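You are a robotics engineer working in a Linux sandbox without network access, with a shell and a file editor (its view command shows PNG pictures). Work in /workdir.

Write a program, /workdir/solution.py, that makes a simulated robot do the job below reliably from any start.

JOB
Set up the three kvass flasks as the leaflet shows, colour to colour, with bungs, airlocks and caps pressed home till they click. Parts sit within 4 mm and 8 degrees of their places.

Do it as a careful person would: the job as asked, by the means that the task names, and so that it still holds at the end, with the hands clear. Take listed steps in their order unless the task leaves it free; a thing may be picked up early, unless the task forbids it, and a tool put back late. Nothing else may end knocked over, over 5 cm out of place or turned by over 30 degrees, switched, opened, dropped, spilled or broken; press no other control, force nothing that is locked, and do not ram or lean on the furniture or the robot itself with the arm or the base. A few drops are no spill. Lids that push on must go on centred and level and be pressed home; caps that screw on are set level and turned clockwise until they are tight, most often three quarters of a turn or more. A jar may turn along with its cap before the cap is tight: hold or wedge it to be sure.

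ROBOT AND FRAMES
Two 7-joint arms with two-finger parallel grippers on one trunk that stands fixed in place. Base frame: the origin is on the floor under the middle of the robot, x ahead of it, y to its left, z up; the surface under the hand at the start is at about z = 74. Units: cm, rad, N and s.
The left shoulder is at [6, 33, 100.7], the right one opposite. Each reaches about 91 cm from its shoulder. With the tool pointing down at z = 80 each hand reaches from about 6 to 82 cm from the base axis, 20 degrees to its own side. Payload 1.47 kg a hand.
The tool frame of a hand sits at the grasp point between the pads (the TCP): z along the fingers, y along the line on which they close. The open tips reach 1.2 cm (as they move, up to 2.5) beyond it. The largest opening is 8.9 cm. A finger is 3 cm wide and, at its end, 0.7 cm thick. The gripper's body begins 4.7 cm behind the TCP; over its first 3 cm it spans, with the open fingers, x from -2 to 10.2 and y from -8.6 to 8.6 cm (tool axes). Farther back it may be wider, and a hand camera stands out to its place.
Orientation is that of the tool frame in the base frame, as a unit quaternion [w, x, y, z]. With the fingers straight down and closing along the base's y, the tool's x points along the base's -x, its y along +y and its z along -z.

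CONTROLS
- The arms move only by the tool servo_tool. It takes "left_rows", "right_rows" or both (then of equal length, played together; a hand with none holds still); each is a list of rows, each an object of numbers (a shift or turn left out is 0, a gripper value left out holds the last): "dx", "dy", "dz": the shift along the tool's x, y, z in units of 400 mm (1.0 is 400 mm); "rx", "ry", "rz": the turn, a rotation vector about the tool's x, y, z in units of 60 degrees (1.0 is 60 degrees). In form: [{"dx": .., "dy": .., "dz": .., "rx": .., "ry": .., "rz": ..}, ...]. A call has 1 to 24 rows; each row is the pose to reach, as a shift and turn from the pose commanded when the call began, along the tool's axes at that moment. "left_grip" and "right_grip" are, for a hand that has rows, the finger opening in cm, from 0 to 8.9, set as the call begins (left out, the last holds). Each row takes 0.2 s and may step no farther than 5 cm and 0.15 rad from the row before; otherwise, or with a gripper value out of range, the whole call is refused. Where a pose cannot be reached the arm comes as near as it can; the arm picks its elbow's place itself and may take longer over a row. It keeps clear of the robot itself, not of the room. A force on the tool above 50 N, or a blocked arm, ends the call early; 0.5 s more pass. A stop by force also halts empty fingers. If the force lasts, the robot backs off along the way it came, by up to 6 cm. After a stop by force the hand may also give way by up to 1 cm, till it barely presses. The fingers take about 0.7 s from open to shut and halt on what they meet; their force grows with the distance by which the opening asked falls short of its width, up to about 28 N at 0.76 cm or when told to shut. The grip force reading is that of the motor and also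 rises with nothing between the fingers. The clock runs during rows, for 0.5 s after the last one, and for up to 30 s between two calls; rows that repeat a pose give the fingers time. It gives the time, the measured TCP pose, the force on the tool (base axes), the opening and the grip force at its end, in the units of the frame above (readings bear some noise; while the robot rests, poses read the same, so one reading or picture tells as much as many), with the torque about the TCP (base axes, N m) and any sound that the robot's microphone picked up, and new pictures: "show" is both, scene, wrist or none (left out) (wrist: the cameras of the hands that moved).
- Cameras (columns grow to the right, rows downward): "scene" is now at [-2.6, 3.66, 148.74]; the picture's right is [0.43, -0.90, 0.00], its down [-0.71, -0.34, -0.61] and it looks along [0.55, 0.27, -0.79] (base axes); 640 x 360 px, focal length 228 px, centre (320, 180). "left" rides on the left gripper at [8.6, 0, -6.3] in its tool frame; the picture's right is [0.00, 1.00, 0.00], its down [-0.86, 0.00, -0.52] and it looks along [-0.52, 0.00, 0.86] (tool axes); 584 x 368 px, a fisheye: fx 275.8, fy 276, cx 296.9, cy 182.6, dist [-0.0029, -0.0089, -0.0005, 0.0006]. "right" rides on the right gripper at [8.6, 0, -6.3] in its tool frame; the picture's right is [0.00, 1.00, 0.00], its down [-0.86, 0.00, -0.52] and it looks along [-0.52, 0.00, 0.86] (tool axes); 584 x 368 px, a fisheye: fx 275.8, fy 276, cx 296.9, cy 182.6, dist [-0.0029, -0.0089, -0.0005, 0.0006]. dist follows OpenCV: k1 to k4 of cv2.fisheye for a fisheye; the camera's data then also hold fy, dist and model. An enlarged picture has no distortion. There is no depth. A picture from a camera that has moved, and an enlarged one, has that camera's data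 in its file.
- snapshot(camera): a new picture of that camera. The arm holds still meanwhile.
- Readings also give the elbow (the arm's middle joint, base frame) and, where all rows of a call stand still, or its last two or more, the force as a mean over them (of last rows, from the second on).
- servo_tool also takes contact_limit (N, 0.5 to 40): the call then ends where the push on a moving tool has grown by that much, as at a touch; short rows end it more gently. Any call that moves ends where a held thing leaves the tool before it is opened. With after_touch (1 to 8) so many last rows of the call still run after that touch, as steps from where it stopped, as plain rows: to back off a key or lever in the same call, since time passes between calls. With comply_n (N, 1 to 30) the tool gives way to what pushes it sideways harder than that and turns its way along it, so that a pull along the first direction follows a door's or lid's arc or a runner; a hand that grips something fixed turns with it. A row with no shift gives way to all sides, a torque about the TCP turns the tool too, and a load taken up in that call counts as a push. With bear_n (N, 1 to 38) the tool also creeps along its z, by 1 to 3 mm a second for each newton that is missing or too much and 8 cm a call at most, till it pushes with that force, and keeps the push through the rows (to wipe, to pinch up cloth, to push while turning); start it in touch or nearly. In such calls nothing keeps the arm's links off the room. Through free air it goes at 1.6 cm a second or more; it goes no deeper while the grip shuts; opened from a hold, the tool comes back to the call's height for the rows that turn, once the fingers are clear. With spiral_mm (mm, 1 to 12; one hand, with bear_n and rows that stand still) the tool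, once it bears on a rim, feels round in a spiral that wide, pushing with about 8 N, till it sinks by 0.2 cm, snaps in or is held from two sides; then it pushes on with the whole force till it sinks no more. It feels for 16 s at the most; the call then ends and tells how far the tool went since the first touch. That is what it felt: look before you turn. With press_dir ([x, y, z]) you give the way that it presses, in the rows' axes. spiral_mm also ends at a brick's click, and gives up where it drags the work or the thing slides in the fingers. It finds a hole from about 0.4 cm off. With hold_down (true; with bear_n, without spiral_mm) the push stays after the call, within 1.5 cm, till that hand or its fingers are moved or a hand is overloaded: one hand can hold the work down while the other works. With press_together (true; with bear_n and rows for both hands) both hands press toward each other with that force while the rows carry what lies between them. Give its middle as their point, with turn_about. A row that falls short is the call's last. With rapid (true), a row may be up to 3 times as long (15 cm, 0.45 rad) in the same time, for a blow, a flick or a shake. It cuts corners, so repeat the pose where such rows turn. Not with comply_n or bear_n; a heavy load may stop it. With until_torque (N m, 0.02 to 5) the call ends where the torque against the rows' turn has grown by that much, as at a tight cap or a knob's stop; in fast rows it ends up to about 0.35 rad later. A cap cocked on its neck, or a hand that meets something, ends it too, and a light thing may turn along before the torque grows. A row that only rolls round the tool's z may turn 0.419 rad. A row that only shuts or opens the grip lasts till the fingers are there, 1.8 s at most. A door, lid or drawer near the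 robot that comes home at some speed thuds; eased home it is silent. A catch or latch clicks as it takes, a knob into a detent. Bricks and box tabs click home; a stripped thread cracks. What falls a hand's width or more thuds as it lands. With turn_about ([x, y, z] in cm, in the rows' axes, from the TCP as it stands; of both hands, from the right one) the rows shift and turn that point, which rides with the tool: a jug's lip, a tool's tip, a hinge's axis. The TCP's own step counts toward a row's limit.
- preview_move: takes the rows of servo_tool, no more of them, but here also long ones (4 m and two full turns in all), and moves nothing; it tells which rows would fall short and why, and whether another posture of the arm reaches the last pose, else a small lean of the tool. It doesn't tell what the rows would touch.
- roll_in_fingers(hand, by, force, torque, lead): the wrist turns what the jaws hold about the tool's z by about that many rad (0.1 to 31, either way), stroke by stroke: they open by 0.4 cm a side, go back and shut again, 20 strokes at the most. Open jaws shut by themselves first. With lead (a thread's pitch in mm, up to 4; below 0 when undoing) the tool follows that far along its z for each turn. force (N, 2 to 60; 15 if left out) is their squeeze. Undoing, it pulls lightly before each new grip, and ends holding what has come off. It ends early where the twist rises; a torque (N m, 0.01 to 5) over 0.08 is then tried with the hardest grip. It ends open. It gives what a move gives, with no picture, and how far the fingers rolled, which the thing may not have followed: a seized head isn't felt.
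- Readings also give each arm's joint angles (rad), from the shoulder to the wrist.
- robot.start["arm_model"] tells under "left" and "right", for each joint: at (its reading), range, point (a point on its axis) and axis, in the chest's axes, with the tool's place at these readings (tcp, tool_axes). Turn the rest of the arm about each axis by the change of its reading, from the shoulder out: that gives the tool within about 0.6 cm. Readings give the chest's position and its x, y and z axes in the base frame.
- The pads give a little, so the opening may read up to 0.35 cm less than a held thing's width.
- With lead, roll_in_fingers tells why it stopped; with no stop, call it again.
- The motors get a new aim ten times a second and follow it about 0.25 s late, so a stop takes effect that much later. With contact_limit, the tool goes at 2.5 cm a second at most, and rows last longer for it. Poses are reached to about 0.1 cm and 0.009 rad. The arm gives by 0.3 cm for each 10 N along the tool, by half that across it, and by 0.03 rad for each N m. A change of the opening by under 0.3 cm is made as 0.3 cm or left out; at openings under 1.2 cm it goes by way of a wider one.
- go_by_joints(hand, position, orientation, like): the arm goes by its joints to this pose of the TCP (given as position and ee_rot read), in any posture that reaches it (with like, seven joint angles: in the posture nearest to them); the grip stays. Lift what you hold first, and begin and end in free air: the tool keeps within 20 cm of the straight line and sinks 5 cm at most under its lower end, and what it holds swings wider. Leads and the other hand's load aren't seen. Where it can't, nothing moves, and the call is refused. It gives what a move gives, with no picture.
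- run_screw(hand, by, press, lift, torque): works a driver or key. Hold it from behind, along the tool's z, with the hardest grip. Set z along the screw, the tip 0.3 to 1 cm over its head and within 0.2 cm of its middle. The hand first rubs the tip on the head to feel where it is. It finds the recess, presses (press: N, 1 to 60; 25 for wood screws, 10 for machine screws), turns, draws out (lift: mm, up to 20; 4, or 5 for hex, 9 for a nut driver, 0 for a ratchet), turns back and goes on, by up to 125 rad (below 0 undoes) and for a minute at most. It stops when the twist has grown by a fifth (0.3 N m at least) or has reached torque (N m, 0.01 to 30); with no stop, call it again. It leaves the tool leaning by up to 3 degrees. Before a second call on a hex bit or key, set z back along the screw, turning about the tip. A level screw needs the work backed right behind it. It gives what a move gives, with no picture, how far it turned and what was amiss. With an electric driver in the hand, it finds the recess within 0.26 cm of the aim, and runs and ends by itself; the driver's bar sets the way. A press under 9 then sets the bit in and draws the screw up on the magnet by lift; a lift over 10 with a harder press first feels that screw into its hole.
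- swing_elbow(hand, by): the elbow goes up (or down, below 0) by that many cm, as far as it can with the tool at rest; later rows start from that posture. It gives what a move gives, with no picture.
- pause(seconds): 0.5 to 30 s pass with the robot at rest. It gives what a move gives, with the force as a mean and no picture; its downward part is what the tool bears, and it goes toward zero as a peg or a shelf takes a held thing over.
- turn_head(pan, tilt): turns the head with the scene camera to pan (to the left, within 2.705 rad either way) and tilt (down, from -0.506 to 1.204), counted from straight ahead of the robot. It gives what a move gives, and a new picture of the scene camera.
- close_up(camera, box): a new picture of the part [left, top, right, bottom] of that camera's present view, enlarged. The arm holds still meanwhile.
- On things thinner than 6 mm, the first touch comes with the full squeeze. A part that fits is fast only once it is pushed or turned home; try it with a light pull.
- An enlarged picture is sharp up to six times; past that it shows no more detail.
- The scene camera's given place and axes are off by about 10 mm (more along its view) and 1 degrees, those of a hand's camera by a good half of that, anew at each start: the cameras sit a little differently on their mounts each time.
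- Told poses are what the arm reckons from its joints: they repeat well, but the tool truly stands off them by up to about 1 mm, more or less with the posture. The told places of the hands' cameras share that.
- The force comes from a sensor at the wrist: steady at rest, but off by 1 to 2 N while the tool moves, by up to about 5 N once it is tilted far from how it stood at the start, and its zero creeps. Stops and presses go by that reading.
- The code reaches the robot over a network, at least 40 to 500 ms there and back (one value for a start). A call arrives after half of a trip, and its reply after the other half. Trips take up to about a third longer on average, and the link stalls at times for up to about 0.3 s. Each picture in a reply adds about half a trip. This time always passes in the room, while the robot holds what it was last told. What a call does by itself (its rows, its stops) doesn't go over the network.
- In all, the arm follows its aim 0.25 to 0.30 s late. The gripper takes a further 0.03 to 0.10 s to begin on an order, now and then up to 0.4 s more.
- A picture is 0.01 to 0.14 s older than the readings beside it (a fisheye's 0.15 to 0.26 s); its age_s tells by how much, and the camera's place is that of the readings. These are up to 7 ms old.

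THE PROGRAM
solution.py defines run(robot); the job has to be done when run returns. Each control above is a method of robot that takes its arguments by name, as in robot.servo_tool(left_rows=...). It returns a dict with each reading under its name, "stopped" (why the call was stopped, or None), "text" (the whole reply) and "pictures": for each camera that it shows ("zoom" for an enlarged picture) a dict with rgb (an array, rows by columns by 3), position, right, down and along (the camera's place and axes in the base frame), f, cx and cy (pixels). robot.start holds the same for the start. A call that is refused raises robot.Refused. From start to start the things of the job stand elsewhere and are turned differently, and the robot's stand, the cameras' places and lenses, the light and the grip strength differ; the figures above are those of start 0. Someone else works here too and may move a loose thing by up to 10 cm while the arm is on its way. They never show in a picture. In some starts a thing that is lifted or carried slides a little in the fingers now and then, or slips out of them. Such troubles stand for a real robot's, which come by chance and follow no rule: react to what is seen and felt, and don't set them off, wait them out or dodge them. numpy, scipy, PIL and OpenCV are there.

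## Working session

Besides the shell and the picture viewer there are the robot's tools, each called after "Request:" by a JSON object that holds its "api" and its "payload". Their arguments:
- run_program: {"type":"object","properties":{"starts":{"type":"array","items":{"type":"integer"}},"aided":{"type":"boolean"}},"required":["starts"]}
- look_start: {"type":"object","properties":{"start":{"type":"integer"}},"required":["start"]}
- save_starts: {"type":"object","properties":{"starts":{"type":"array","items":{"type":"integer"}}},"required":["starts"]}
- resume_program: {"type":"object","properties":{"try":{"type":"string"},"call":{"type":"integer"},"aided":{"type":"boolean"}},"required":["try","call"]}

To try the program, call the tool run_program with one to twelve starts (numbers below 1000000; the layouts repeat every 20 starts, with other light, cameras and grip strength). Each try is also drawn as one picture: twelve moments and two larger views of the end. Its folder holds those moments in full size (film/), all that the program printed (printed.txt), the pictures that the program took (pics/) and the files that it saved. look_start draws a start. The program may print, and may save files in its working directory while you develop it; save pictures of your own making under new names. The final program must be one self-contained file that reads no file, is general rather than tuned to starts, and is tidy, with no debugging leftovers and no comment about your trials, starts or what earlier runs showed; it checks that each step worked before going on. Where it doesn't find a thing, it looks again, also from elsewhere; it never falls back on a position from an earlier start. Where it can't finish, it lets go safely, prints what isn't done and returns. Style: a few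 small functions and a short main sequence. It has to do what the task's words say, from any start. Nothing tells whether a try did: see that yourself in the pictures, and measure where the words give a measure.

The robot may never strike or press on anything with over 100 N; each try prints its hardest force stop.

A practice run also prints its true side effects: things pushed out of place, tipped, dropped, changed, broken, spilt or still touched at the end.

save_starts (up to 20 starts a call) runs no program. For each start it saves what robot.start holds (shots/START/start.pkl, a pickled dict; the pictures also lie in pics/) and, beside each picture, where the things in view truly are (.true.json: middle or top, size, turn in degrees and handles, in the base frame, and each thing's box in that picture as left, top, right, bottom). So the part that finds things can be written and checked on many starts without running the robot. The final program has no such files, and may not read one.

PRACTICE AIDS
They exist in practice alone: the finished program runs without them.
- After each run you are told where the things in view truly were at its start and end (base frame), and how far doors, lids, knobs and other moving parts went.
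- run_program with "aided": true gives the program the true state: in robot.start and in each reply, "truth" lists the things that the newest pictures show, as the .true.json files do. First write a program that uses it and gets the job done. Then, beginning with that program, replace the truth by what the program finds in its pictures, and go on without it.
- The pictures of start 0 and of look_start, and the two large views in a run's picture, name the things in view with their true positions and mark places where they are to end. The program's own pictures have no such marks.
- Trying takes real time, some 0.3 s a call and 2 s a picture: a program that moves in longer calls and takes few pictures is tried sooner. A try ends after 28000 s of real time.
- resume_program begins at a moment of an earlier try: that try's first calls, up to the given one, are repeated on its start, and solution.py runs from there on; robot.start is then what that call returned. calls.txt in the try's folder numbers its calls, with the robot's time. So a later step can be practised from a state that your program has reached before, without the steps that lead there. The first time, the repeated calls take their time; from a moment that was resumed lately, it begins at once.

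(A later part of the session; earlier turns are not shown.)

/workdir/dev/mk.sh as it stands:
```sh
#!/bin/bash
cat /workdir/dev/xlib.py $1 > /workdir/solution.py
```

Request:
{"api": "run_program", "payload": {"starts": [0,1,2,3,4,5,6,7,8,9], "aided": true}}

```text
start 0: the program ran to its end; ended at 57 s after 34 calls; force stops 0; side effects: none; picture: runs/010_start0/film.png
truly, at the start (base frame, cm): flask stand middle [45.1, 10.3, 75.4], turned -91.0 degrees; red kvass flask middle [30.6, 39.8, 79.9], turned 5.0 degrees; float bell middle [30.0, 4.3, 75.7], turned 96.0 degrees; yellow kvass flask middle [33.4, 26.0, 79.9], turned 164.0 degrees; float bell middle [28.4, -6.0, 75.7], turned 76.0 degrees; blue kvass flask middle [53.1, 38.6, 79.9], turned -135.0 degrees; float bell middle [32.0, 18.7, 75.7], turned 84.0 degrees; red bung middle [49.5, -22.8, 75.2], turned 33.0 degrees; red airlock middle [42.4, -16.0, 75.8], turned -76.0 degrees; red dust cap middle [35.3, -1.3, 75.2], turned 175.0 degrees; yellow bung middle [57.6, -27.2, 75.2], turned 118.0 degrees; yellow airlock middle [32.3, -13.7, 75.8], turned -102.0 degrees; yellow dust cap middle [33.2, -22.7, 75.2], turned -3.0 degrees; blue bung middle [51.2, -14.9, 75.2], turned 122.0 degrees; blue airlock middle [41.7, -24.2, 75.8], turned -19.0 degrees; blue dust cap middle [34.0, 13.6, 75.2], turned 6.0 degrees
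truly, at the end (base frame, cm): flask stand middle [45.1, 10.3, 75.4], turned -91.0 degrees; red kvass flask middle [30.6, 39.8, 79.9], turned 5.0 degrees; float bell middle [30.0, 4.3, 75.7], turned 96.0 degrees; yellow kvass flask middle [33.4, 26.0, 79.9], turned 164.0 degrees; float bell middle [28.4, -6.0, 75.7], turned 76.0 degrees; blue kvass flask middle [53.1, 38.6, 79.9], turned -135.0 degrees; float bell middle [32.0, 18.7, 75.7], turned 84.0 degrees; red bung middle [49.5, -22.8, 75.2], turned 33.0 degrees; red airlock middle [42.4, -16.0, 75.8], turned -76.0 degrees; red dust cap middle [35.3, -1.3, 75.2], turned 175.0 degrees; yellow bung middle [57.6, -27.2, 75.2], turned 118.0 degrees; yellow airlock middle [32.3, -13.7, 75.8], turned -102.0 degrees; yellow dust cap middle [33.2, -22.7, 75.2], turned -3.0 degrees; blue bung middle [51.2, -14.9, 75.2], turned 122.0 degrees; blue airlock middle [41.7, -24.2, 75.8], turned -19.0 degrees; blue dust cap middle [34.0, 13.6, 75.2], turned 6.0 degrees
left [-0.26, -0.648, -0.286, 2.14, -0.173, 1.628, -2.597] [-7.6, 30.91, 127.09] 5.4
right [-0.321, -0.641, -0.246, 2.143, -0.148, 1.62, -2.625] [-7.21, -29.99, 127.2] 11.7
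left 150 0 [0.305, -0.019, 0.222, 1.855, -0.007, 1.302, 0.007]
left 90 -10 [0.307, -0.194, 0.072, 2.059, 0.199, 1.22, -1.258]
left 20 10 [0.522, -0.314, 0.201, 2.171, -0.099, 1.196, -2.051]
left 20 -15 [0.374, 0.194, -0.019, 1.517, 0.173, 1.628, -2.438]
right -150 0 [0.651, 0.487, 0.257, 1.196, -0.126, 1.475, 0.37]
right -90 -10 [0.394, 0.202, 0.405, 1.635, 0.047, 1.197, -0.794]
right -20 10 [0.552, 0.288, 0.574, 1.529, -0.333, 1.36, -1.621]
right -20 -15 [0.424, 0.735, 0.534, 0.789, -0.106, 1.789, -1.957]

start 1: the program ran to its end; ended at 55 s after 34 calls; force stops 0; side effects: none; picture: runs/010_start1/film.png
truly, at the start (base frame, cm): flask stand middle [52.0, 2.7, 75.4], turned -92.0 degrees; red kvass flask middle [45.0, 25.1, 79.9], turned -54.0 degrees; float bell middle [55.1, 22.2, 75.7], turned -117.0 degrees; yellow kvass flask middle [69.4, 30.7, 79.9], turned -52.0 degrees; float bell middle [42.2, 6.3, 75.7], turned -33.0 degrees; blue kvass flask middle [33.0, 30.3, 79.9], turned 100.0 degrees; float bell middle [64.4, -3.3, 75.7], turned 79.0 degrees; red bung middle [56.0, -18.3, 75.2], turned -114.0 degrees; red airlock middle [46.7, -17.9, 75.8], turned -145.0 degrees; red dust cap middle [40.2, -30.9, 75.2], turned 179.0 degrees; yellow bung middle [60.6, -33.5, 75.2], turned -81.0 degrees; yellow airlock middle [59.8, -25.8, 78.3], turned 137.0 degrees; yellow dust cap middle [39.9, 0.5, 75.2], turned 24.0 degrees; blue bung middle [52.6, -26.9, 75.2], turned 174.0 degrees; blue airlock middle [33.4, -11.8, 75.8], turned -95.0 degrees; blue dust cap middle [32.7, 2.7, 75.2], turned 4.0 degrees
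truly, at the end (base frame, cm): flask stand middle [52.0, 2.7, 75.4], turned -92.0 degrees; red kvass flask middle [45.0, 25.1, 79.9], turned -54.0 degrees; float bell middle [55.1, 22.2, 75.7], turned -117.0 degrees; yellow kvass flask middle [69.4, 30.7, 79.9], turned -52.0 degrees; float bell middle [42.2, 6.3, 75.7], turned -33.0 degrees; blue kvass flask middle [33.0, 30.3, 79.9], turned 100.0 degrees; float bell middle [64.4, -3.3, 75.7], turned 79.0 degrees; red bung middle [56.0, -18.3, 75.2], turned -114.0 degrees; red airlock middle [46.7, -17.9, 75.8], turned -145.0 degrees; red dust cap middle [40.2, -30.9, 75.2], turned 179.0 degrees; yellow bung middle [60.6, -33.5, 75.2], turned -81.0 degrees; yellow airlock middle [59.8, -25.8, 78.3], turned 137.0 degrees; yellow dust cap middle [39.9, 0.5, 75.2], turned 24.0 degrees; blue bung middle [52.6, -26.9, 75.2], turned 174.0 degrees; blue airlock middle [33.4, -11.8, 75.8], turned -95.0 degrees; blue dust cap middle [32.7, 2.7, 75.2], turned 4.0 degrees
left [-0.545, -0.613, -0.106, 2.145, -0.063, 1.607, -2.726] [-5.1, 27.02, 127.7] 5.8
right [-0.429, -0.623, -0.18, 2.142, -0.105, 1.616, -2.674] [-6.11, -28.52, 127.5] 12.0
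left 150 0 [0.244, 0.347, 0.428, 1.41, -0.145, 1.41, 0.143]
left 90 -10 [0.0, 0.143, 0.515, 1.709, 0.091, 1.225, -1.091]
left 20 10 [0.124, 0.052, 0.66, 1.808, -0.201, 1.229, -1.955]
left 20 -15 [0.141, 0.674, 0.569, 0.887, -0.127, 1.806, -2.185]
right -150 0 [0.469, 0.48, 0.272, 1.201, -0.131, 1.47, 0.208]
right -90 -10 [0.197, 0.243, 0.424, 1.585, 0.051, 1.243, -0.986]
right -20 10 [0.319, 0.204, 0.59, 1.639, -0.29, 1.286, -1.82]
right -20 -15 [0.557, 0.911, -0.262, 0.403, 0.419, 2.011, -2.272]

start 2: the program ran to its end; ended at 65 s after 34 calls; force stops 0; side effects: none; picture: runs/010_start2/film.png
truly, at the start (base frame, cm): flask stand middle [56.0, 14.6, 75.4], turned -87.0 degrees; red kvass flask middle [54.2, 35.7, 79.9], turned -84.0 degrees; float bell middle [56.2, 45.7, 75.7], turned 100.0 degrees; yellow kvass flask middle [71.9, 39.0, 79.9], turned 142.0 degrees; float bell middle [38.2, 28.0, 75.7], turned 101.0 degrees; blue kvass flask middle [43.4, 43.5, 79.9], turned -70.0 degrees; float bell middle [44.3, 32.2, 75.7], turned 34.0 degrees; red bung middle [37.9, -15.8, 75.2], turned -128.0 degrees; red airlock middle [44.4, 3.0, 75.8], turned -77.0 degrees; red dust cap middle [45.0, -19.1, 75.2], turned 60.0 degrees; yellow bung middle [68.6, 5.9, 75.2], turned -176.0 degrees; yellow airlock middle [53.4, -10.6, 75.8], turned -122.0 degrees; yellow dust cap middle [42.5, 20.4, 75.2], turned -125.0 degrees; blue bung middle [36.2, 3.3, 75.2], turned -154.0 degrees; blue airlock middle [53.5, -22.9, 75.8], turned -21.0 degrees; blue dust cap middle [41.4, 11.8, 75.2], turned -157.0 degrees
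truly, at the end (base frame, cm): flask stand middle [56.0, 14.6, 75.4], turned -87.0 degrees; red kvass flask middle [54.2, 35.7, 79.9], turned -84.0 degrees; float bell middle [56.2, 45.7, 75.7], turned 100.0 degrees; yellow kvass flask middle [71.9, 39.0, 79.9], turned 142.0 degrees; float bell middle [38.2, 28.0, 75.7], turned 101.0 degrees; blue kvass flask middle [43.4, 43.5, 79.9], turned -70.0 degrees; float bell middle [44.3, 32.2, 75.7], turned 34.0 degrees; red bung middle [37.9, -15.8, 75.2], turned -128.0 degrees; red airlock middle [44.4, 3.0, 75.8], turned -77.0 degrees; red dust cap middle [45.0, -19.1, 75.2], turned 60.0 degrees; yellow bung middle [68.6, 5.9, 75.2], turned -176.0 degrees; yellow airlock middle [53.4, -10.6, 75.8], turned -122.0 degrees; yellow dust cap middle [42.5, 20.4, 75.2], turned -125.0 degrees; blue bung middle [36.2, 3.3, 75.2], turned -154.0 degrees; blue airlock middle [53.5, -22.9, 75.8], turned -21.0 degrees; blue dust cap middle [41.4, 11.8, 75.2], turned -157.0 degrees
left [-0.202, -0.661, -0.318, 2.142, -0.195, 1.632, -2.566] [-8.1, 31.79, 126.91] 6.3
right [-0.597, -0.609, -0.072, 2.14, -0.042, 1.611, -2.752] [-4.51, -26.29, 127.69] 13.8
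left 150 0 [0.393, 0.258, -0.033, 1.51, 0.0, 1.368, -0.168]
left 90 -10 [0.216, 0.12, 0.012, 1.705, 0.183, 1.285, -1.393]
left 20 10 [0.351, -0.094, 0.161, 1.969, -0.133, 1.159, -2.232]
left 20 -15 [0.187, 0.634, 0.077, 0.862, 0.108, 1.861, -2.519]
t=51.0 right p=[57.48, 10.29, 105.06] F=[0.2, 0.1, -0.6] T=[-0.03, 0.03, 0.01] gap=8.89 gf=0.0 stopped=None ['right hand out of reach, approached as far as the arm can: row 7 (row 7: the arm is stretched; short by 1.6 cm and 0.052 rad)', "right joints allow a turn about the tool's z of: [2.967, -3.142]"]
right -150 0 [0.609, 0.941, 0.351, 0.412, -0.267, 1.749, 0.052]
right -90 -10 [0.398, 0.733, 0.574, 0.908, -0.255, 1.456, -0.742]
right -20 10 [0.642, 0.761, 0.614, 0.843, -0.581, 1.606, -1.712]
t=59.6 right p=[51.24, 16.3, 104.57] F=[0.3, 0.0, 0.0] T=[-0.03, 0.03, 0.01] gap=8.89 gf=0.0 stopped=None ['right hand out of reach, approached as far as the arm can: row 1 (row 1: the arm is stretched; short by 0.7 cm and 0.017 rad)', "right joints allow a turn about the tool's z of: [5.061, -1.222]"]
right -20 -15 [0.759, 0.993, 0.565, 0.349, -0.571, 1.815, -1.859]

start 3: the program ran to its end; ended at 55 s after 34 calls; force stops 0; side effects: none; picture: runs/010_start3/film.png
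truly, at the start (base frame, cm): flask stand middle [58.1, 10.5, 75.4], turned -85.0 degrees; red kvass flask middle [58.4, 32.4, 79.9], turned -128.0 degrees; float bell middle [43.0, 22.3, 75.7], turned 51.0 degrees; yellow kvass flask middle [73.1, 22.5, 79.9], turned 80.0 degrees; float bell middle [72.1, 36.8, 75.7], turned 167.0 degrees; blue kvass flask middle [47.0, 34.4, 79.9], turned -44.0 degrees; float bell middle [68.8, 12.3, 75.7], turned -6.0 degrees; red bung middle [41.8, -19.4, 75.2], turned 141.0 degrees; red airlock middle [50.0, -14.8, 75.8], turned -110.0 degrees; red dust cap middle [49.4, -22.7, 75.2], turned 33.0 degrees; yellow bung middle [65.6, -13.9, 75.2], turned -81.0 degrees; yellow airlock middle [57.4, -26.1, 75.8], turned -3.0 degrees; yellow dust cap middle [46.9, 1.2, 75.2], turned 151.0 degrees; blue bung middle [42.1, -12.3, 75.2], turned -176.0 degrees; blue airlock middle [58.3, -11.8, 75.8], turned -35.0 degrees; blue dust cap middle [71.4, 2.2, 75.2], turned 106.0 degrees
truly, at the end (base frame, cm): flask stand middle [58.1, 10.5, 75.4], turned -85.0 degrees; red kvass flask middle [58.4, 32.4, 79.9], turned -128.0 degrees; float bell middle [43.0, 22.3, 75.7], turned 51.0 degrees; yellow kvass flask middle [73.1, 22.5, 79.9], turned 80.0 degrees; float bell middle [72.1, 36.8, 75.7], turned 167.0 degrees; blue kvass flask middle [47.0, 34.4, 79.9], turned -44.0 degrees; float bell middle [68.8, 12.3, 75.7], turned -6.0 degrees; red bung middle [41.8, -19.4, 75.2], turned 141.0 degrees; red airlock middle [50.0, -14.8, 75.8], turned -110.0 degrees; red dust cap middle [49.4, -22.7, 75.2], turned 33.0 degrees; yellow bung middle [65.6, -13.9, 75.2], turned -81.0 degrees; yellow airlock middle [57.4, -26.1, 75.8], turned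 -3.0 degrees; yellow dust cap middle [46.9, 1.2, 75.2], turned 151.0 degrees; blue bung middle [42.1, -12.3, 75.2], turned -176.0 degrees; blue airlock middle [58.3, -11.8, 75.8], turned -35.0 degrees; blue dust cap middle [71.4, 2.2, 75.2], turned 106.0 degrees
left [-0.257, -0.646, -0.291, 2.136, -0.173, 1.63, -2.599] [-7.59, 31.0, 127.08] 5.5
right [-0.417, -0.627, -0.19, 2.145, -0.108, 1.614, -2.67] [-6.29, -28.6, 127.5] 11.7
left 150 0 [0.396, 0.403, 0.023, 1.306, -0.012, 1.433, -0.103]
left 90 -10 [0.173, 0.232, 0.14, 1.562, 0.141, 1.304, -1.295]
left 20 10 [0.276, 0.03, 0.295, 1.833, -0.162, 1.175, -2.169]
t=29.5 left p=[62.39, 12.05, 105.87] F=[-0.1, 0.2, 0.4] T=[-0.02, -0.01, 0.0] gap=8.88 gf=0.1 stopped=None ['left hand out of reach, approached as far as the arm can: row 4 (row 4: the arm is stretched; short by 0.7 cm and 0.017 rad)', "left joints allow a turn about the tool's z of: [0.698, -5.585]"]
left 20 -15 [0.227, 0.878, 0.237, 0.459, -0.019, 1.995, -2.403]
t=43.0 right p=[59.34, 7.55, 104.71] F=[-0.2, 0.2, 0.1] T=[-0.04, -0.03, -0.01] gap=8.88 gf=0.0 stopped=None ['right hand out of reach, approached as far as the arm can: row 7 (row 7: the arm is stretched; short by 0.8 cm and 0.035 rad)', "right joints allow a turn about the tool's z of: [3.142, -3.142]"]
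right -150 0 [0.611, 0.997, 0.176, 0.298, -0.126, 1.803, -0.003]
right -90 -10 [0.429, 0.646, 0.332, 0.984, -0.07, 1.424, -0.878]
right -20 10 [0.595, 0.616, 0.449, 1.047, -0.422, 1.489, -1.806]
t=49.6 right p=[54.99, 11.51, 104.56] F=[-0.2, 0.1, -0.2] T=[-0.02, -0.02, -0.01] gap=8.88 gf=0.0 stopped=None ['right hand out of reach, approached as far as the arm can: row 2 (row 2: the arm is stretched; short by 2.1 cm and 0.07 rad)', "right joints allow a turn about the tool's z of: [5.236, -1.047]"]
right -20 -15 [0.668, 0.93, 0.328, 0.433, -0.29, 1.785, -1.997]

start 4: the program ran to its end; ended at 60 s after 34 calls; force stops 0; side effects: none; picture: runs/010_start4/film.png
truly, at the start (base frame, cm): flask stand middle [45.5, 8.0, 75.4], turned -90.0 degrees; red kvass flask middle [33.2, 17.4, 79.9], turned 44.0 degrees; float bell middle [54.9, 9.4, 75.7], turned -22.0 degrees; yellow kvass flask middle [52.2, 35.7, 79.9], turned -42.0 degrees; float bell middle [60.9, 35.8, 75.7], turned -128.0 degrees; blue kvass flask middle [33.3, 39.0, 79.9], turned 179.0 degrees; float bell middle [54.8, 4.2, 75.7], turned -71.0 degrees; red bung middle [53.3, -27.5, 75.2], turned 160.0 degrees; red airlock middle [25.2, -16.7, 75.8], turned -112.0 degrees; red dust cap middle [41.8, -22.1, 75.2], turned 93.0 degrees; yellow bung middle [31.9, 5.5, 75.2], turned -59.0 degrees; yellow airlock middle [40.8, -14.0, 75.8], turned -14.0 degrees; yellow dust cap middle [32.0, -27.9, 75.2], turned 30.0 degrees; blue bung middle [50.2, -14.5, 75.2], turned 147.0 degrees; blue airlock middle [33.6, -5.7, 75.8], turned -180.0 degrees; blue dust cap middle [27.9, -5.7, 75.2], turned 92.0 degrees
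truly, at the end (base frame, cm): flask stand middle [45.5, 8.0, 75.4], turned -90.0 degrees; red kvass flask middle [33.2, 17.4, 79.9], turned 44.0 degrees; float bell middle [54.9, 9.4, 75.7], turned -22.0 degrees; yellow kvass flask middle [52.2, 35.7, 79.9], turned -42.0 degrees; float bell middle [60.9, 35.8, 75.7], turned -128.0 degrees; blue kvass flask middle [33.3, 39.0, 79.9], turned 179.0 degrees; float bell middle [54.8, 4.2, 75.7], turned -71.0 degrees; red bung middle [53.3, -27.5, 75.2], turned 160.0 degrees; red airlock middle [25.2, -16.7, 75.8], turned -112.0 degrees; red dust cap middle [41.8, -22.1, 75.2], turned 93.0 degrees; yellow bung middle [31.9, 5.5, 75.2], turned -59.0 degrees; yellow airlock middle [40.8, -14.0, 75.8], turned -14.0 degrees; yellow dust cap middle [32.0, -27.9, 75.2], turned 30.0 degrees; blue bung middle [50.2, -14.5, 75.2], turned 147.0 degrees; blue airlock middle [33.6, -5.7, 75.8], turned -180.0 degrees; blue dust cap middle [27.9, -5.7, 75.2], turned 92.0 degrees
left [-0.41, -0.625, -0.194, 2.142, -0.112, 1.616, -2.669] [-6.31, 28.79, 127.51] 5.7
right [-0.314, -0.637, -0.251, 2.142, -0.148, 1.627, -2.623] [-7.12, -30.1, 127.3] 11.5
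left 150 0 [0.211, 0.037, 0.358, 1.791, -0.01, 1.316, 0.047]
left 90 -10 [0.192, -0.157, 0.23, 2.019, 0.202, 1.208, -1.218]
left 20 10 [0.333, -0.269, 0.4, 2.112, -0.051, 1.192, -2.049]
left 20 -15 [0.208, 0.253, 0.23, 1.449, 0.122, 1.637, -2.363]
right -150 0 [0.592, 0.426, 0.278, 1.286, -0.115, 1.449, 0.335]
right -90 -10 [0.358, 0.154, 0.396, 1.693, 0.07, 1.187, -0.843]
right -20 10 [0.501, 0.213, 0.565, 1.618, -0.293, 1.325, -1.677]
right -20 -15 [0.361, 0.648, 0.511, 0.927, -0.061, 1.74, -2.004]

start 5: the program ran to its end; ended at 43 s after 34 calls; force stops 0; side effects: none; picture: runs/010_start5/film.png
truly, at the start (base frame, cm): flask stand middle [40.4, 6.1, 75.4], turned 80.0 degrees; red kvass flask middle [35.2, 46.7, 79.9], turned -130.0 degrees; float bell middle [43.0, 38.7, 75.7], turned -143.0 degrees; yellow kvass flask middle [55.3, 45.6, 79.9], turned 135.0 degrees; float bell middle [40.7, 34.1, 75.7], turned -24.0 degrees; blue kvass flask middle [28.6, 34.4, 79.9], turned -53.0 degrees; float bell middle [37.9, 25.7, 75.7], turned -34.0 degrees; red bung middle [21.2, -23.0, 75.2], turned 65.0 degrees; red airlock middle [54.6, -25.1, 75.8], turned -128.0 degrees; red dust cap middle [28.0, 18.9, 75.2], turned 104.0 degrees; yellow bung middle [25.0, 11.8, 75.2], turned -24.0 degrees; yellow airlock middle [45.1, -20.1, 75.8], turned -38.0 degrees; yellow dust cap middle [23.8, -3.9, 75.2], turned -60.0 degrees; blue bung middle [36.0, -14.6, 75.2], turned -75.0 degrees; blue airlock middle [32.8, -21.6, 75.8], turned -73.0 degrees; blue dust cap middle [26.5, 3.7, 75.2], turned -36.0 degrees
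truly, at the end (base frame, cm): flask stand middle [40.4, 6.1, 75.4], turned 80.0 degrees; red kvass flask middle [35.2, 46.7, 79.9], turned -130.0 degrees; float bell middle [43.0, 38.7, 75.7], turned -143.0 degrees; yellow kvass flask middle [55.3, 45.6, 79.9], turned 135.0 degrees; float bell middle [40.7, 34.1, 75.7], turned -24.0 degrees; blue kvass flask middle [28.6, 34.4, 79.9], turned -53.0 degrees; float bell middle [37.9, 25.7, 75.7], turned -34.0 degrees; red bung middle [21.2, -23.0, 75.2], turned 65.0 degrees; red airlock middle [54.6, -25.1, 75.8], turned -128.0 degrees; red dust cap middle [28.0, 18.9, 75.2], turned 104.0 degrees; yellow bung middle [25.0, 11.8, 75.2], turned -24.0 degrees; yellow airlock middle [45.1, -20.1, 75.8], turned -38.0 degrees; yellow dust cap middle [23.8, -3.9, 75.2], turned -60.0 degrees; blue bung middle [36.0, -14.6, 75.2], turned -75.0 degrees; blue airlock middle [32.8, -21.6, 75.8], turned -73.0 degrees; blue dust cap middle [26.5, 3.7, 75.2], turned -36.0 degrees
[-0.424, -0.625, -0.185, 2.14, -0.106, 1.616, -2.677] [-6.18, -28.5, 127.49] 10.6
t=15.5 left p=[49.89, 26.57, 111.47] F=[0.0, -0.3, -0.2] T=[0.02, 0.01, -0.02] gap=8.88 gf=0.0 stopped=None ['left hand out of reach, approached as far as the arm can: row 3 (row 3: joint 7 at its end (1 is at the shoulder); short by 0.9 cm and 0.122 rad)', "left joints allow a turn about the tool's z of: [6.283, 0.0]"]
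t=16.4 left p=[49.86, 26.56, 111.52] F=[-0.1, -0.2, -0.1] T=[0.0, -0.01, -0.02] gap=8.88 gf=0.0 stopped=None ['left hand out of reach, approached as far as the arm can: row 1 (row 1: joint 7 at its end (1 is at the shoulder); short by 1.7 cm and 0.14 rad)', "left joints allow a turn about the tool's z of: [6.283, 0.0]"]
left 150 0 [-2.388, -1.354, 0.726, 1.37, 1.45, 2.709, 3.058]
t=17.4 left p=[49.86, 26.56, 111.51] F=[-0.3, -0.3, -0.3] T=[0.01, -0.04, -0.02] gap=8.88 gf=0.0 stopped=None ['left hand out of reach, approached as far as the arm can: row 1 (row 1: joint 7 at its end (1 is at the shoulder); short by 3.1 cm and 0.122 rad)', "left joints allow a turn about the tool's z of: [6.283, 0.0]"]
left 90 -10 [-2.388, -1.354, 0.726, 1.37, 1.45, 2.709, 3.058]
t=19.5 left p=[36.45, 7.93, 105.42] F=[-0.3, 0.4, -0.2] T=[-0.04, -0.06, -0.01] gap=8.88 gf=0.0 stopped=None ["left hand out of reach, approached as far as the arm can: row 6 (row 6: the arm would meet the robot's body; short by 1.4 cm and 0.035 rad)", "left joints allow a turn about the tool's z of: [6.283, 0.0]"]
left 20 10 [-1.824, -1.873, 0.353, 1.95, 1.447, 2.717, 3.058]
t=20.4 left p=[36.49, 7.97, 105.44] F=[-0.5, 0.0, -0.3] T=[0.0, -0.09, 0.0] gap=8.88 gf=0.0 stopped=None ["left hand out of reach, approached as far as the arm can: row 1 (row 1: the arm would meet the robot's body; short by 2.9 cm and 0.122 rad)", "left joints allow a turn about the tool's z of: [6.283, 0.0]"]
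left 20 -15 [-1.824, -1.871, 0.354, 1.95, 1.447, 2.717, 3.056]
right -150 0 [0.417, 0.246, 0.492, 1.555, -0.127, 1.374, 0.398]
right -90 -10 [0.258, -0.033, 0.49, 1.904, 0.166, 1.148, -0.883]
t=36.3 right p=[38.27, 5.0, 103.96] F=[0.2, -0.3, 0.0] T=[0.05, 0.03, 0.01] gap=8.88 gf=0.1 stopped=None ['right hand out of reach, approached as far as the arm can: row 4 (row 4: the arm would meet the other arm; short by 0.9 cm and 0.122 rad)', "right joints allow a turn about the tool's z of: [4.014, -1.92]"]
right -20 10 [0.311, 0.007, 0.538, 1.843, 0.047, 1.222, -1.101]
right -20 -15 [0.248, 0.379, 0.543, 1.339, 0.044, 1.585, -2.028]

start 6: the program ran to its end; ended at 69 s after 34 calls; force stops 0; side effects: none; picture: runs/010_start6/film.png
truly, at the start (base frame, cm): flask stand middle [45.0, 13.8, 75.4], turned -87.0 degrees; red kvass flask middle [30.1, 9.2, 79.9], turned -67.0 degrees; float bell middle [45.2, 41.2, 75.7], turned -83.0 degrees; yellow kvass flask middle [31.2, 26.1, 79.9], turned -153.0 degrees; float bell middle [63.0, 34.2, 75.7], turned 126.0 degrees; blue kvass flask middle [37.5, 42.3, 79.9], turned -156.0 degrees; float bell middle [60.6, 27.5, 75.7], turned -153.0 degrees; red bung middle [56.6, 12.8, 75.2], turned 96.0 degrees; red airlock middle [67.8, -23.7, 75.8], turned -89.0 degrees; red dust cap middle [26.8, 0.1, 75.2], turned 30.0 degrees; yellow bung middle [28.9, -12.4, 75.2], turned -92.0 degrees; yellow airlock middle [41.5, -13.2, 75.8], turned -76.0 degrees; yellow dust cap middle [38.1, -19.8, 75.2], turned -175.0 degrees; blue bung middle [46.9, -22.8, 75.2], turned 36.0 degrees; blue airlock middle [50.8, -14.5, 75.8], turned -15.0 degrees; blue dust cap middle [34.7, -3.4, 75.2], turned -119.0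 degrees
truly, at the end (base frame, cm): flask stand middle [45.0, 13.8, 75.4], turned -87.0 degrees; red kvass flask middle [30.1, 9.2, 79.9], turned -67.0 degrees; float bell middle [45.2, 41.2, 75.7], turned -83.0 degrees; yellow kvass flask middle [31.2, 26.1, 79.9], turned -153.0 degrees; float bell middle [63.0, 34.2, 75.7], turned 126.0 degrees; blue kvass flask middle [37.5, 42.3, 79.9], turned -156.0 degrees; float bell middle [60.6, 27.5, 75.7], turned -153.0 degrees; red bung middle [56.6, 12.8, 75.2], turned 96.0 degrees; red airlock middle [67.8, -23.7, 75.8], turned -89.0 degrees; red dust cap middle [26.8, 0.1, 75.2], turned 30.0 degrees; yellow bung middle [28.9, -12.4, 75.2], turned -92.0 degrees; yellow airlock middle [41.5, -13.2, 75.8], turned -76.0 degrees; yellow dust cap middle [38.1, -19.8, 75.2], turned -175.0 degrees; blue bung middle [46.9, -22.8, 75.2], turned 36.0 degrees; blue airlock middle [50.8, -14.5, 75.8], turned -15.0 degrees; blue dust cap middle [34.7, -3.4, 75.2], turned -119.0 degrees
left [-0.564, -0.611, -0.091, 2.142, -0.058, 1.614, -2.738] [-4.81, 26.69, 127.69] 6.8
right [-0.497, -0.62, -0.138, 2.145, -0.08, 1.609, -2.709] [-5.6, -27.51, 127.61] 13.3
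left 150 0 [-0.049, -0.086, 0.487, 1.915, 0.042, 1.304, -0.091]
left 90 -10 [0.016, -0.241, 0.267, 2.093, 0.244, 1.241, -1.372]
left 20 10 [0.234, -0.426, 0.375, 2.246, 0.014, 1.192, -2.21]
left 20 -15 [0.127, 0.15, 0.187, 1.573, 0.134, 1.623, -2.489]
right -150 0 [0.656, 0.637, 0.374, 0.972, -0.22, 1.566, 0.445]
right -90 -10 [0.271, 0.328, 0.642, 1.525, -0.087, 1.213, -0.67]
right -20 10 [0.494, 0.456, 0.777, 1.367, -0.489, 1.447, -1.517]
t=63.0 right p=[49.22, 12.21, 105.78] F=[-0.4, 0.4, 0.1] T=[-0.05, -0.07, 0.0] gap=8.87 gf=0.0 stopped=None ['right hand out of reach, approached as far as the arm can: row 4 (row 4: the arm is stretched; short by 0.7 cm and 0.017 rad)', "right joints allow a turn about the tool's z of: [5.061, -1.222]"]
right -20 -15 [0.593, 0.969, 0.654, 0.365, -0.314, 1.958, -1.885]

start 7: the program ran to its end; ended at 53 s after 34 calls; force stops 0; side effects: none; picture: runs/010_start7/film.png
truly, at the start (base frame, cm): flask stand middle [50.8, 7.0, 75.4], turned -86.0 degrees; red kvass flask middle [50.8, 29.4, 79.9], turned 118.0 degrees; float bell middle [46.8, -11.4, 75.7], turned 42.0 degrees; yellow kvass flask middle [62.3, 28.1, 79.9], turned -169.0 degrees; float bell middle [55.6, -10.6, 75.7], turned -38.0 degrees; blue kvass flask middle [40.0, 33.8, 79.9], turned 72.0 degrees; float bell middle [34.7, 9.7, 75.7], turned 178.0 degrees; red bung middle [39.6, -22.3, 75.2], turned 153.0 degrees; red airlock middle [29.8, -12.1, 75.8], turned -174.0 degrees; red dust cap middle [39.6, -9.2, 75.2], turned 1.0 degrees; yellow bung middle [64.0, -27.3, 75.2], turned -13.0 degrees; yellow airlock middle [39.5, 22.4, 75.8], turned 153.0 degrees; yellow dust cap middle [32.5, -25.8, 75.2], turned -33.0 degrees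; blue bung middle [61.6, 3.2, 75.2], turned 119.0 degrees; blue airlock middle [48.1, -25.3, 75.8], turned -82.0 degrees; blue dust cap middle [36.8, -15.3, 75.2], turned 3.0 degrees
truly, at the end (base frame, cm): flask stand middle [50.8, 7.0, 75.4], turned -86.0 degrees; red kvass flask middle [50.8, 29.4, 79.9], turned 118.0 degrees; float bell middle [46.8, -11.4, 75.7], turned 42.0 degrees; yellow kvass flask middle [62.3, 28.1, 79.9], turned -169.0 degrees; float bell middle [55.6, -10.6, 75.7], turned -38.0 degrees; blue kvass flask middle [40.0, 33.8, 79.9], turned 72.0 degrees; float bell middle [34.7, 9.7, 75.7], turned 178.0 degrees; red bung middle [39.6, -22.3, 75.2], turned 153.0 degrees; red airlock middle [29.8, -12.1, 75.8], turned -174.0 degrees; red dust cap middle [39.6, -9.2, 75.2], turned 1.0 degrees; yellow bung middle [64.0, -27.3, 75.2], turned -13.0 degrees; yellow airlock middle [39.5, 22.4, 75.8], turned 153.0 degrees; yellow dust cap middle [32.5, -25.8, 75.2], turned -33.0 degrees; blue bung middle [61.6, 3.2, 75.2], turned 119.0 degrees; blue airlock middle [48.1, -25.3, 75.8], turned -82.0 degrees; blue dust cap middle [36.8, -15.3, 75.2], turned 3.0 degrees
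left [-0.387, -0.627, -0.206, 2.14, -0.122, 1.621, -2.655] [-6.41, 29.1, 127.5] 5.9
right [-0.337, -0.634, -0.239, 2.14, -0.141, 1.625, -2.635] [-6.9, -29.79, 127.28] 11.2
left 150 0 [0.288, 0.216, 0.272, 1.571, -0.061, 1.361, 0.045]
left 90 -10 [0.14, 0.024, 0.272, 1.829, 0.166, 1.218, -1.216]
left 20 10 [0.293, -0.098, 0.405, 1.962, -0.12, 1.185, -2.058]
left 20 -15 [0.173, 0.478, 0.298, 1.136, 0.056, 1.726, -2.33]
right -150 0 [0.586, 0.562, 0.215, 1.07, -0.113, 1.515, 0.253]
right -90 -10 [0.316, 0.291, 0.391, 1.52, 0.028, 1.243, -0.895]
right -20 10 [0.456, 0.307, 0.557, 1.508, -0.34, 1.344, -1.73]
t=48.5 right p=[54.59, 5.54, 105.73] F=[-0.2, -0.1, 0.0] T=[0.01, -0.02, 0.0] gap=8.89 gf=0.1 stopped=None ['right hand out of reach, approached as far as the arm can: row 4 (row 4: the arm is stretched; short by 1.2 cm and 0.035 rad)', "right joints allow a turn about the tool's z of: [5.236, -1.047]"]
right -20 -15 [0.456, 0.892, 0.501, 0.487, -0.188, 1.913, -2.046]

start 8: the program ran to its end; ended at 56 s after 34 calls; force stops 0; side effects: none; picture: runs/010_start8/film.png
truly, at the start (base frame, cm): flask stand middle [60.4, 7.4, 75.4], turned -90.0 degrees; red kvass flask middle [67.9, 37.7, 79.9], turned 153.0 degrees; float bell middle [63.5, 27.9, 75.7], turned -93.0 degrees; yellow kvass flask middle [71.8, 24.0, 79.9], turned -85.0 degrees; float bell middle [43.4, 10.7, 75.7], turned 79.0 degrees; blue kvass flask middle [44.9, 19.1, 79.9], turned -90.0 degrees; float bell middle [73.0, 6.5, 75.7], turned 66.0 degrees; red bung middle [45.2, -1.2, 75.2], turned 2.0 degrees; red airlock middle [47.2, -20.3, 75.8], turned -95.0 degrees; red dust cap middle [58.9, -28.2, 75.2], turned 97.0 degrees; yellow bung middle [41.5, -8.6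, 75.2], turned 171.0 degrees; yellow airlock middle [48.7, -27.4, 75.8], turned -66.0 degrees; yellow dust cap middle [57.6, -12.4, 75.2], turned -115.0 degrees; blue bung middle [48.0, -12.9, 75.2], turned 127.0 degrees; blue airlock middle [50.6, 7.3, 75.8], turned -177.0 degrees; blue dust cap middle [47.6, -34.2, 75.2], turned -116.0 degrees
truly, at the end (base frame, cm): flask stand middle [60.4, 7.4, 75.4], turned -90.0 degrees; red kvass flask middle [67.9, 37.7, 79.9], turned 153.0 degrees; float bell middle [63.5, 27.9, 75.7], turned -93.0 degrees; yellow kvass flask middle [71.8, 24.0, 79.9], turned -85.0 degrees; float bell middle [43.4, 10.7, 75.7], turned 79.0 degrees; blue kvass flask middle [44.9, 19.1, 79.9], turned -90.0 degrees; float bell middle [73.0, 6.5, 75.7], turned 66.0 degrees; red bung middle [45.2, -1.2, 75.2], turned 2.0 degrees; red airlock middle [47.2, -20.3, 75.8], turned -95.0 degrees; red dust cap middle [58.9, -28.2, 75.2], turned 97.0 degrees; yellow bung middle [41.5, -8.6, 75.2], turned 171.0 degrees; yellow airlock middle [48.7, -27.4, 75.8], turned -66.0 degrees; yellow dust cap middle [57.6, -12.4, 75.2], turned -115.0 degrees; blue bung middle [48.0, -12.9, 75.2], turned 127.0 degrees; blue airlock middle [50.6, 7.3, 75.8], turned -177.0 degrees; blue dust cap middle [47.6, -34.2, 75.2], turned -116.0 degrees
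left [-0.307, -0.637, -0.255, 2.138, -0.154, 1.625, -2.618] [-7.09, 30.22, 127.3] 6.0
right [-0.283, -0.642, -0.274, 2.142, -0.164, 1.623, -2.608] [-7.41, -30.61, 127.21] 11.3
left 150 0 [0.429, 0.567, 0.021, 1.051, -0.01, 1.524, -0.073]
left 90 -10 [0.183, 0.349, 0.192, 1.407, 0.096, 1.332, -1.234]
left 20 10 [0.267, 0.166, 0.36, 1.672, -0.213, 1.22, -2.112]
t=31.1 left p=[62.78, 8.26, 105.6] F=[-0.3, 0.4, 0.3] T=[-0.04, -0.02, 0.0] gap=8.89 gf=0.0 stopped=None ['left hand out of reach, approached as far as the arm can: row 4 (row 4: the arm is stretched; short by 2.7 cm and 0.087 rad)', "left joints allow a turn about the tool's z of: [0.698, -5.411]"]
left 20 -15 [0.286, 0.906, 0.314, 0.424, -0.126, 1.946, -2.334]
t=43.3 right p=[61.34, 4.98, 105.18] F=[-0.1, -0.1, -0.3] T=[0.01, -0.02, 0.0] gap=8.89 gf=0.0 stopped=None ['right hand out of reach, approached as far as the arm can: row 7 (row 7: the arm is stretched; short by 0.6 cm and 0.017 rad)', "right joints allow a turn about the tool's z of: [3.142, -2.967]"]
right -150 0 [0.579, 0.934, 0.056, 0.403, -0.021, 1.751, -0.066]
right -90 -10 [0.415, 0.649, 0.248, 0.976, -0.003, 1.431, -0.963]
right -20 10 [0.562, 0.569, 0.377, 1.107, -0.37, 1.445, -1.881]
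t=51.0 right p=[57.45, 8.41, 104.66] F=[0.2, 0.3, -0.1] T=[-0.05, 0.03, 0.0] gap=8.89 gf=0.0 stopped=None ['right hand out of reach, approached as far as the arm can: row 2 (row 2: the arm is stretched; short by 1.9 cm and 0.07 rad)', "right joints allow a turn about the tool's z of: [5.236, -1.047]"]
right -20 -15 [0.625, 0.979, 0.342, 0.335, -0.312, 1.834, -2.059]

start 9: the program ran to its end; ended at 63 s after 34 calls; force stops 0; side effects: none; picture: runs/010_start9/film.png
truly, at the start (base frame, cm): flask stand middle [54.5, 0.2, 75.4], turned -87.0 degrees; red kvass flask middle [51.9, 33.6, 79.9], turned -167.0 degrees; float bell middle [62.0, 18.1, 75.7], turned 164.0 degrees; yellow kvass flask middle [76.3, 23.3, 79.9], turned -126.0 degrees; float bell middle [45.1, 7.5, 75.7], turned -42.0 degrees; blue kvass flask middle [50.0, 20.6, 79.9], turned -114.0 degrees; float bell middle [66.6, 10.3, 75.7], turned -90.0 degrees; red bung middle [52.1, -34.7, 75.2], turned 39.0 degrees; red airlock middle [74.0, -37.9, 75.8], turned -81.0 degrees; red dust cap middle [48.1, -24.1, 75.2], turned -110.0 degrees; yellow bung middle [41.9, -13.7, 75.2], turned 171.0 degrees; yellow airlock middle [60.0, -28.8, 75.8], turned -140.0 degrees; yellow dust cap middle [56.4, -18.5, 75.2], turned 7.0 degrees; blue bung middle [61.0, -37.8, 75.2], turned -151.0 degrees; blue airlock middle [67.7, -7.3, 75.8], turned -128.0 degrees; blue dust cap middle [37.3, 13.5, 75.2], turned -66.0 degrees
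truly, at the end (base frame, cm): flask stand middle [54.5, 0.2, 75.4], turned -87.0 degrees; red kvass flask middle [51.9, 33.6, 79.9], turned -167.0 degrees; float bell middle [62.0, 18.1, 75.7], turned 164.0 degrees; yellow kvass flask middle [76.3, 23.3, 79.9], turned -126.0 degrees; float bell middle [45.1, 7.5, 75.7], turned -42.0 degrees; blue kvass flask middle [50.0, 20.6, 79.9], turned -114.0 degrees; float bell middle [66.6, 10.3, 75.7], turned -90.0 degrees; red bung middle [52.1, -34.7, 75.2], turned 39.0 degrees; red airlock middle [74.0, -37.9, 75.8], turned -81.0 degrees; red dust cap middle [48.1, -24.1, 75.2], turned -110.0 degrees; yellow bung middle [41.9, -13.7, 75.2], turned 171.0 degrees; yellow airlock middle [60.0, -28.8, 75.8], turned -140.0 degrees; yellow dust cap middle [56.4, -18.5, 75.2], turned 7.0 degrees; blue bung middle [61.0, -37.8, 75.2], turned -151.0 degrees; blue airlock middle [67.7, -7.3, 75.8], turned -128.0 degrees; blue dust cap middle [37.3, 13.5, 75.2], turned -66.0 degrees
left [-0.478, -0.623, -0.152, 2.142, -0.089, 1.611, -2.697] [-5.8, 27.79, 127.5] 6.3
right [-0.33, -0.63, -0.241, 2.138, -0.147, 1.625, -2.628] [-6.9, -29.91, 127.41] 13.5
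left 150 0 [0.405, 0.496, 0.279, 1.183, -0.136, 1.48, 0.141]
left 90 -10 [0.122, 0.265, 0.435, 1.553, 0.045, 1.255, -1.045]
left 20 10 [0.236, 0.192, 0.599, 1.658, -0.286, 1.271, -1.892]
t=34.0 left p=[58.48, 1.64, 105.83] F=[-0.2, -0.1, -0.3] T=[0.02, -0.04, -0.03] gap=8.87 gf=0.0 stopped=None ['left hand out of reach, approached as far as the arm can: row 4 (row 4: the arm is stretched; short by 1.0 cm and 0.035 rad)', "left joints allow a turn about the tool's z of: [0.873, -5.411]"]
left 20 -15 [0.305, 0.885, 0.562, 0.504, -0.236, 1.943, -2.161]
right -150 0 [0.492, 0.51, 0.162, 1.145, -0.079, 1.499, 0.117]
right -90 -10 [0.236, 0.26, 0.312, 1.55, 0.077, 1.25, -1.059]
right -20 10 [0.346, 0.19, 0.478, 1.648, -0.26, 1.265, -1.906]
t=58.2 right p=[58.37, -1.21, 105.83] F=[-0.7, -0.1, 0.0] T=[0.02, -0.1, -0.03] gap=8.87 gf=0.0 stopped=None ['right hand out of reach, approached as far as the arm can: row 4 (row 4: the arm is stretched; short by 1.1 cm and 0.035 rad)', "right joints allow a turn about the tool's z of: [5.411, -0.873]"]
right -20 -15 [0.375, 0.913, 0.422, 0.421, -0.155, 1.974, -2.185]
```

```bash
cd /workdir
python3 - <<'E'
import pickle,cv2,numpy as np
for s in range(20):
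    d=pickle.load(open(f'/workdir/shots/{s}/start.pkl','rb'))
    j=[d[h+'_joint angles'] for h in('left','right')]
    if any(abs(a[4])>1.0 or a[6]>0 for a in j): print(s,j)
ims=[]
for s in [1,2,6,8]:
    rec=pickle.load(open(f'runs/010_start{s}/rec.pkl','rb'))['rec']
    ims.append(np.hstack([cv2.resize(r['pic']['rgb'][...,::-1],(380,380),interpolation=cv2.INTER_AREA) for r in rec if r['tag']=='survey']))
print([(r['tag'],r['pic']['f'],r['pic']['cx'],r['pic']['cy'],r['pic']['rgb'].shape) for r in rec[:5]])
cv2.imwrite('dev/m.png',np.vstack(ims[:3]))
E
```

```text
5 [[-1.41, -0.44, 1.025, 2.026, 0.38, 1.37, 2.63], [0.52, 0.038, 0.093, 1.888, -0.003, 1.216, -2.531]]
[('scene', 310.7, 320.0, 201.6, (360, 640, 3)), ('survey', 157.3, 337.2, 337.2, (584, 584, 3)), ('survey', 157.3, 337.2, 337.2, (584, 584, 3)), ('stand', 565.1, 290.1, 459.1, (584, 584, 3)), ('stand', 564.3, 292.9, 461.5, (584, 584, 3))]
```

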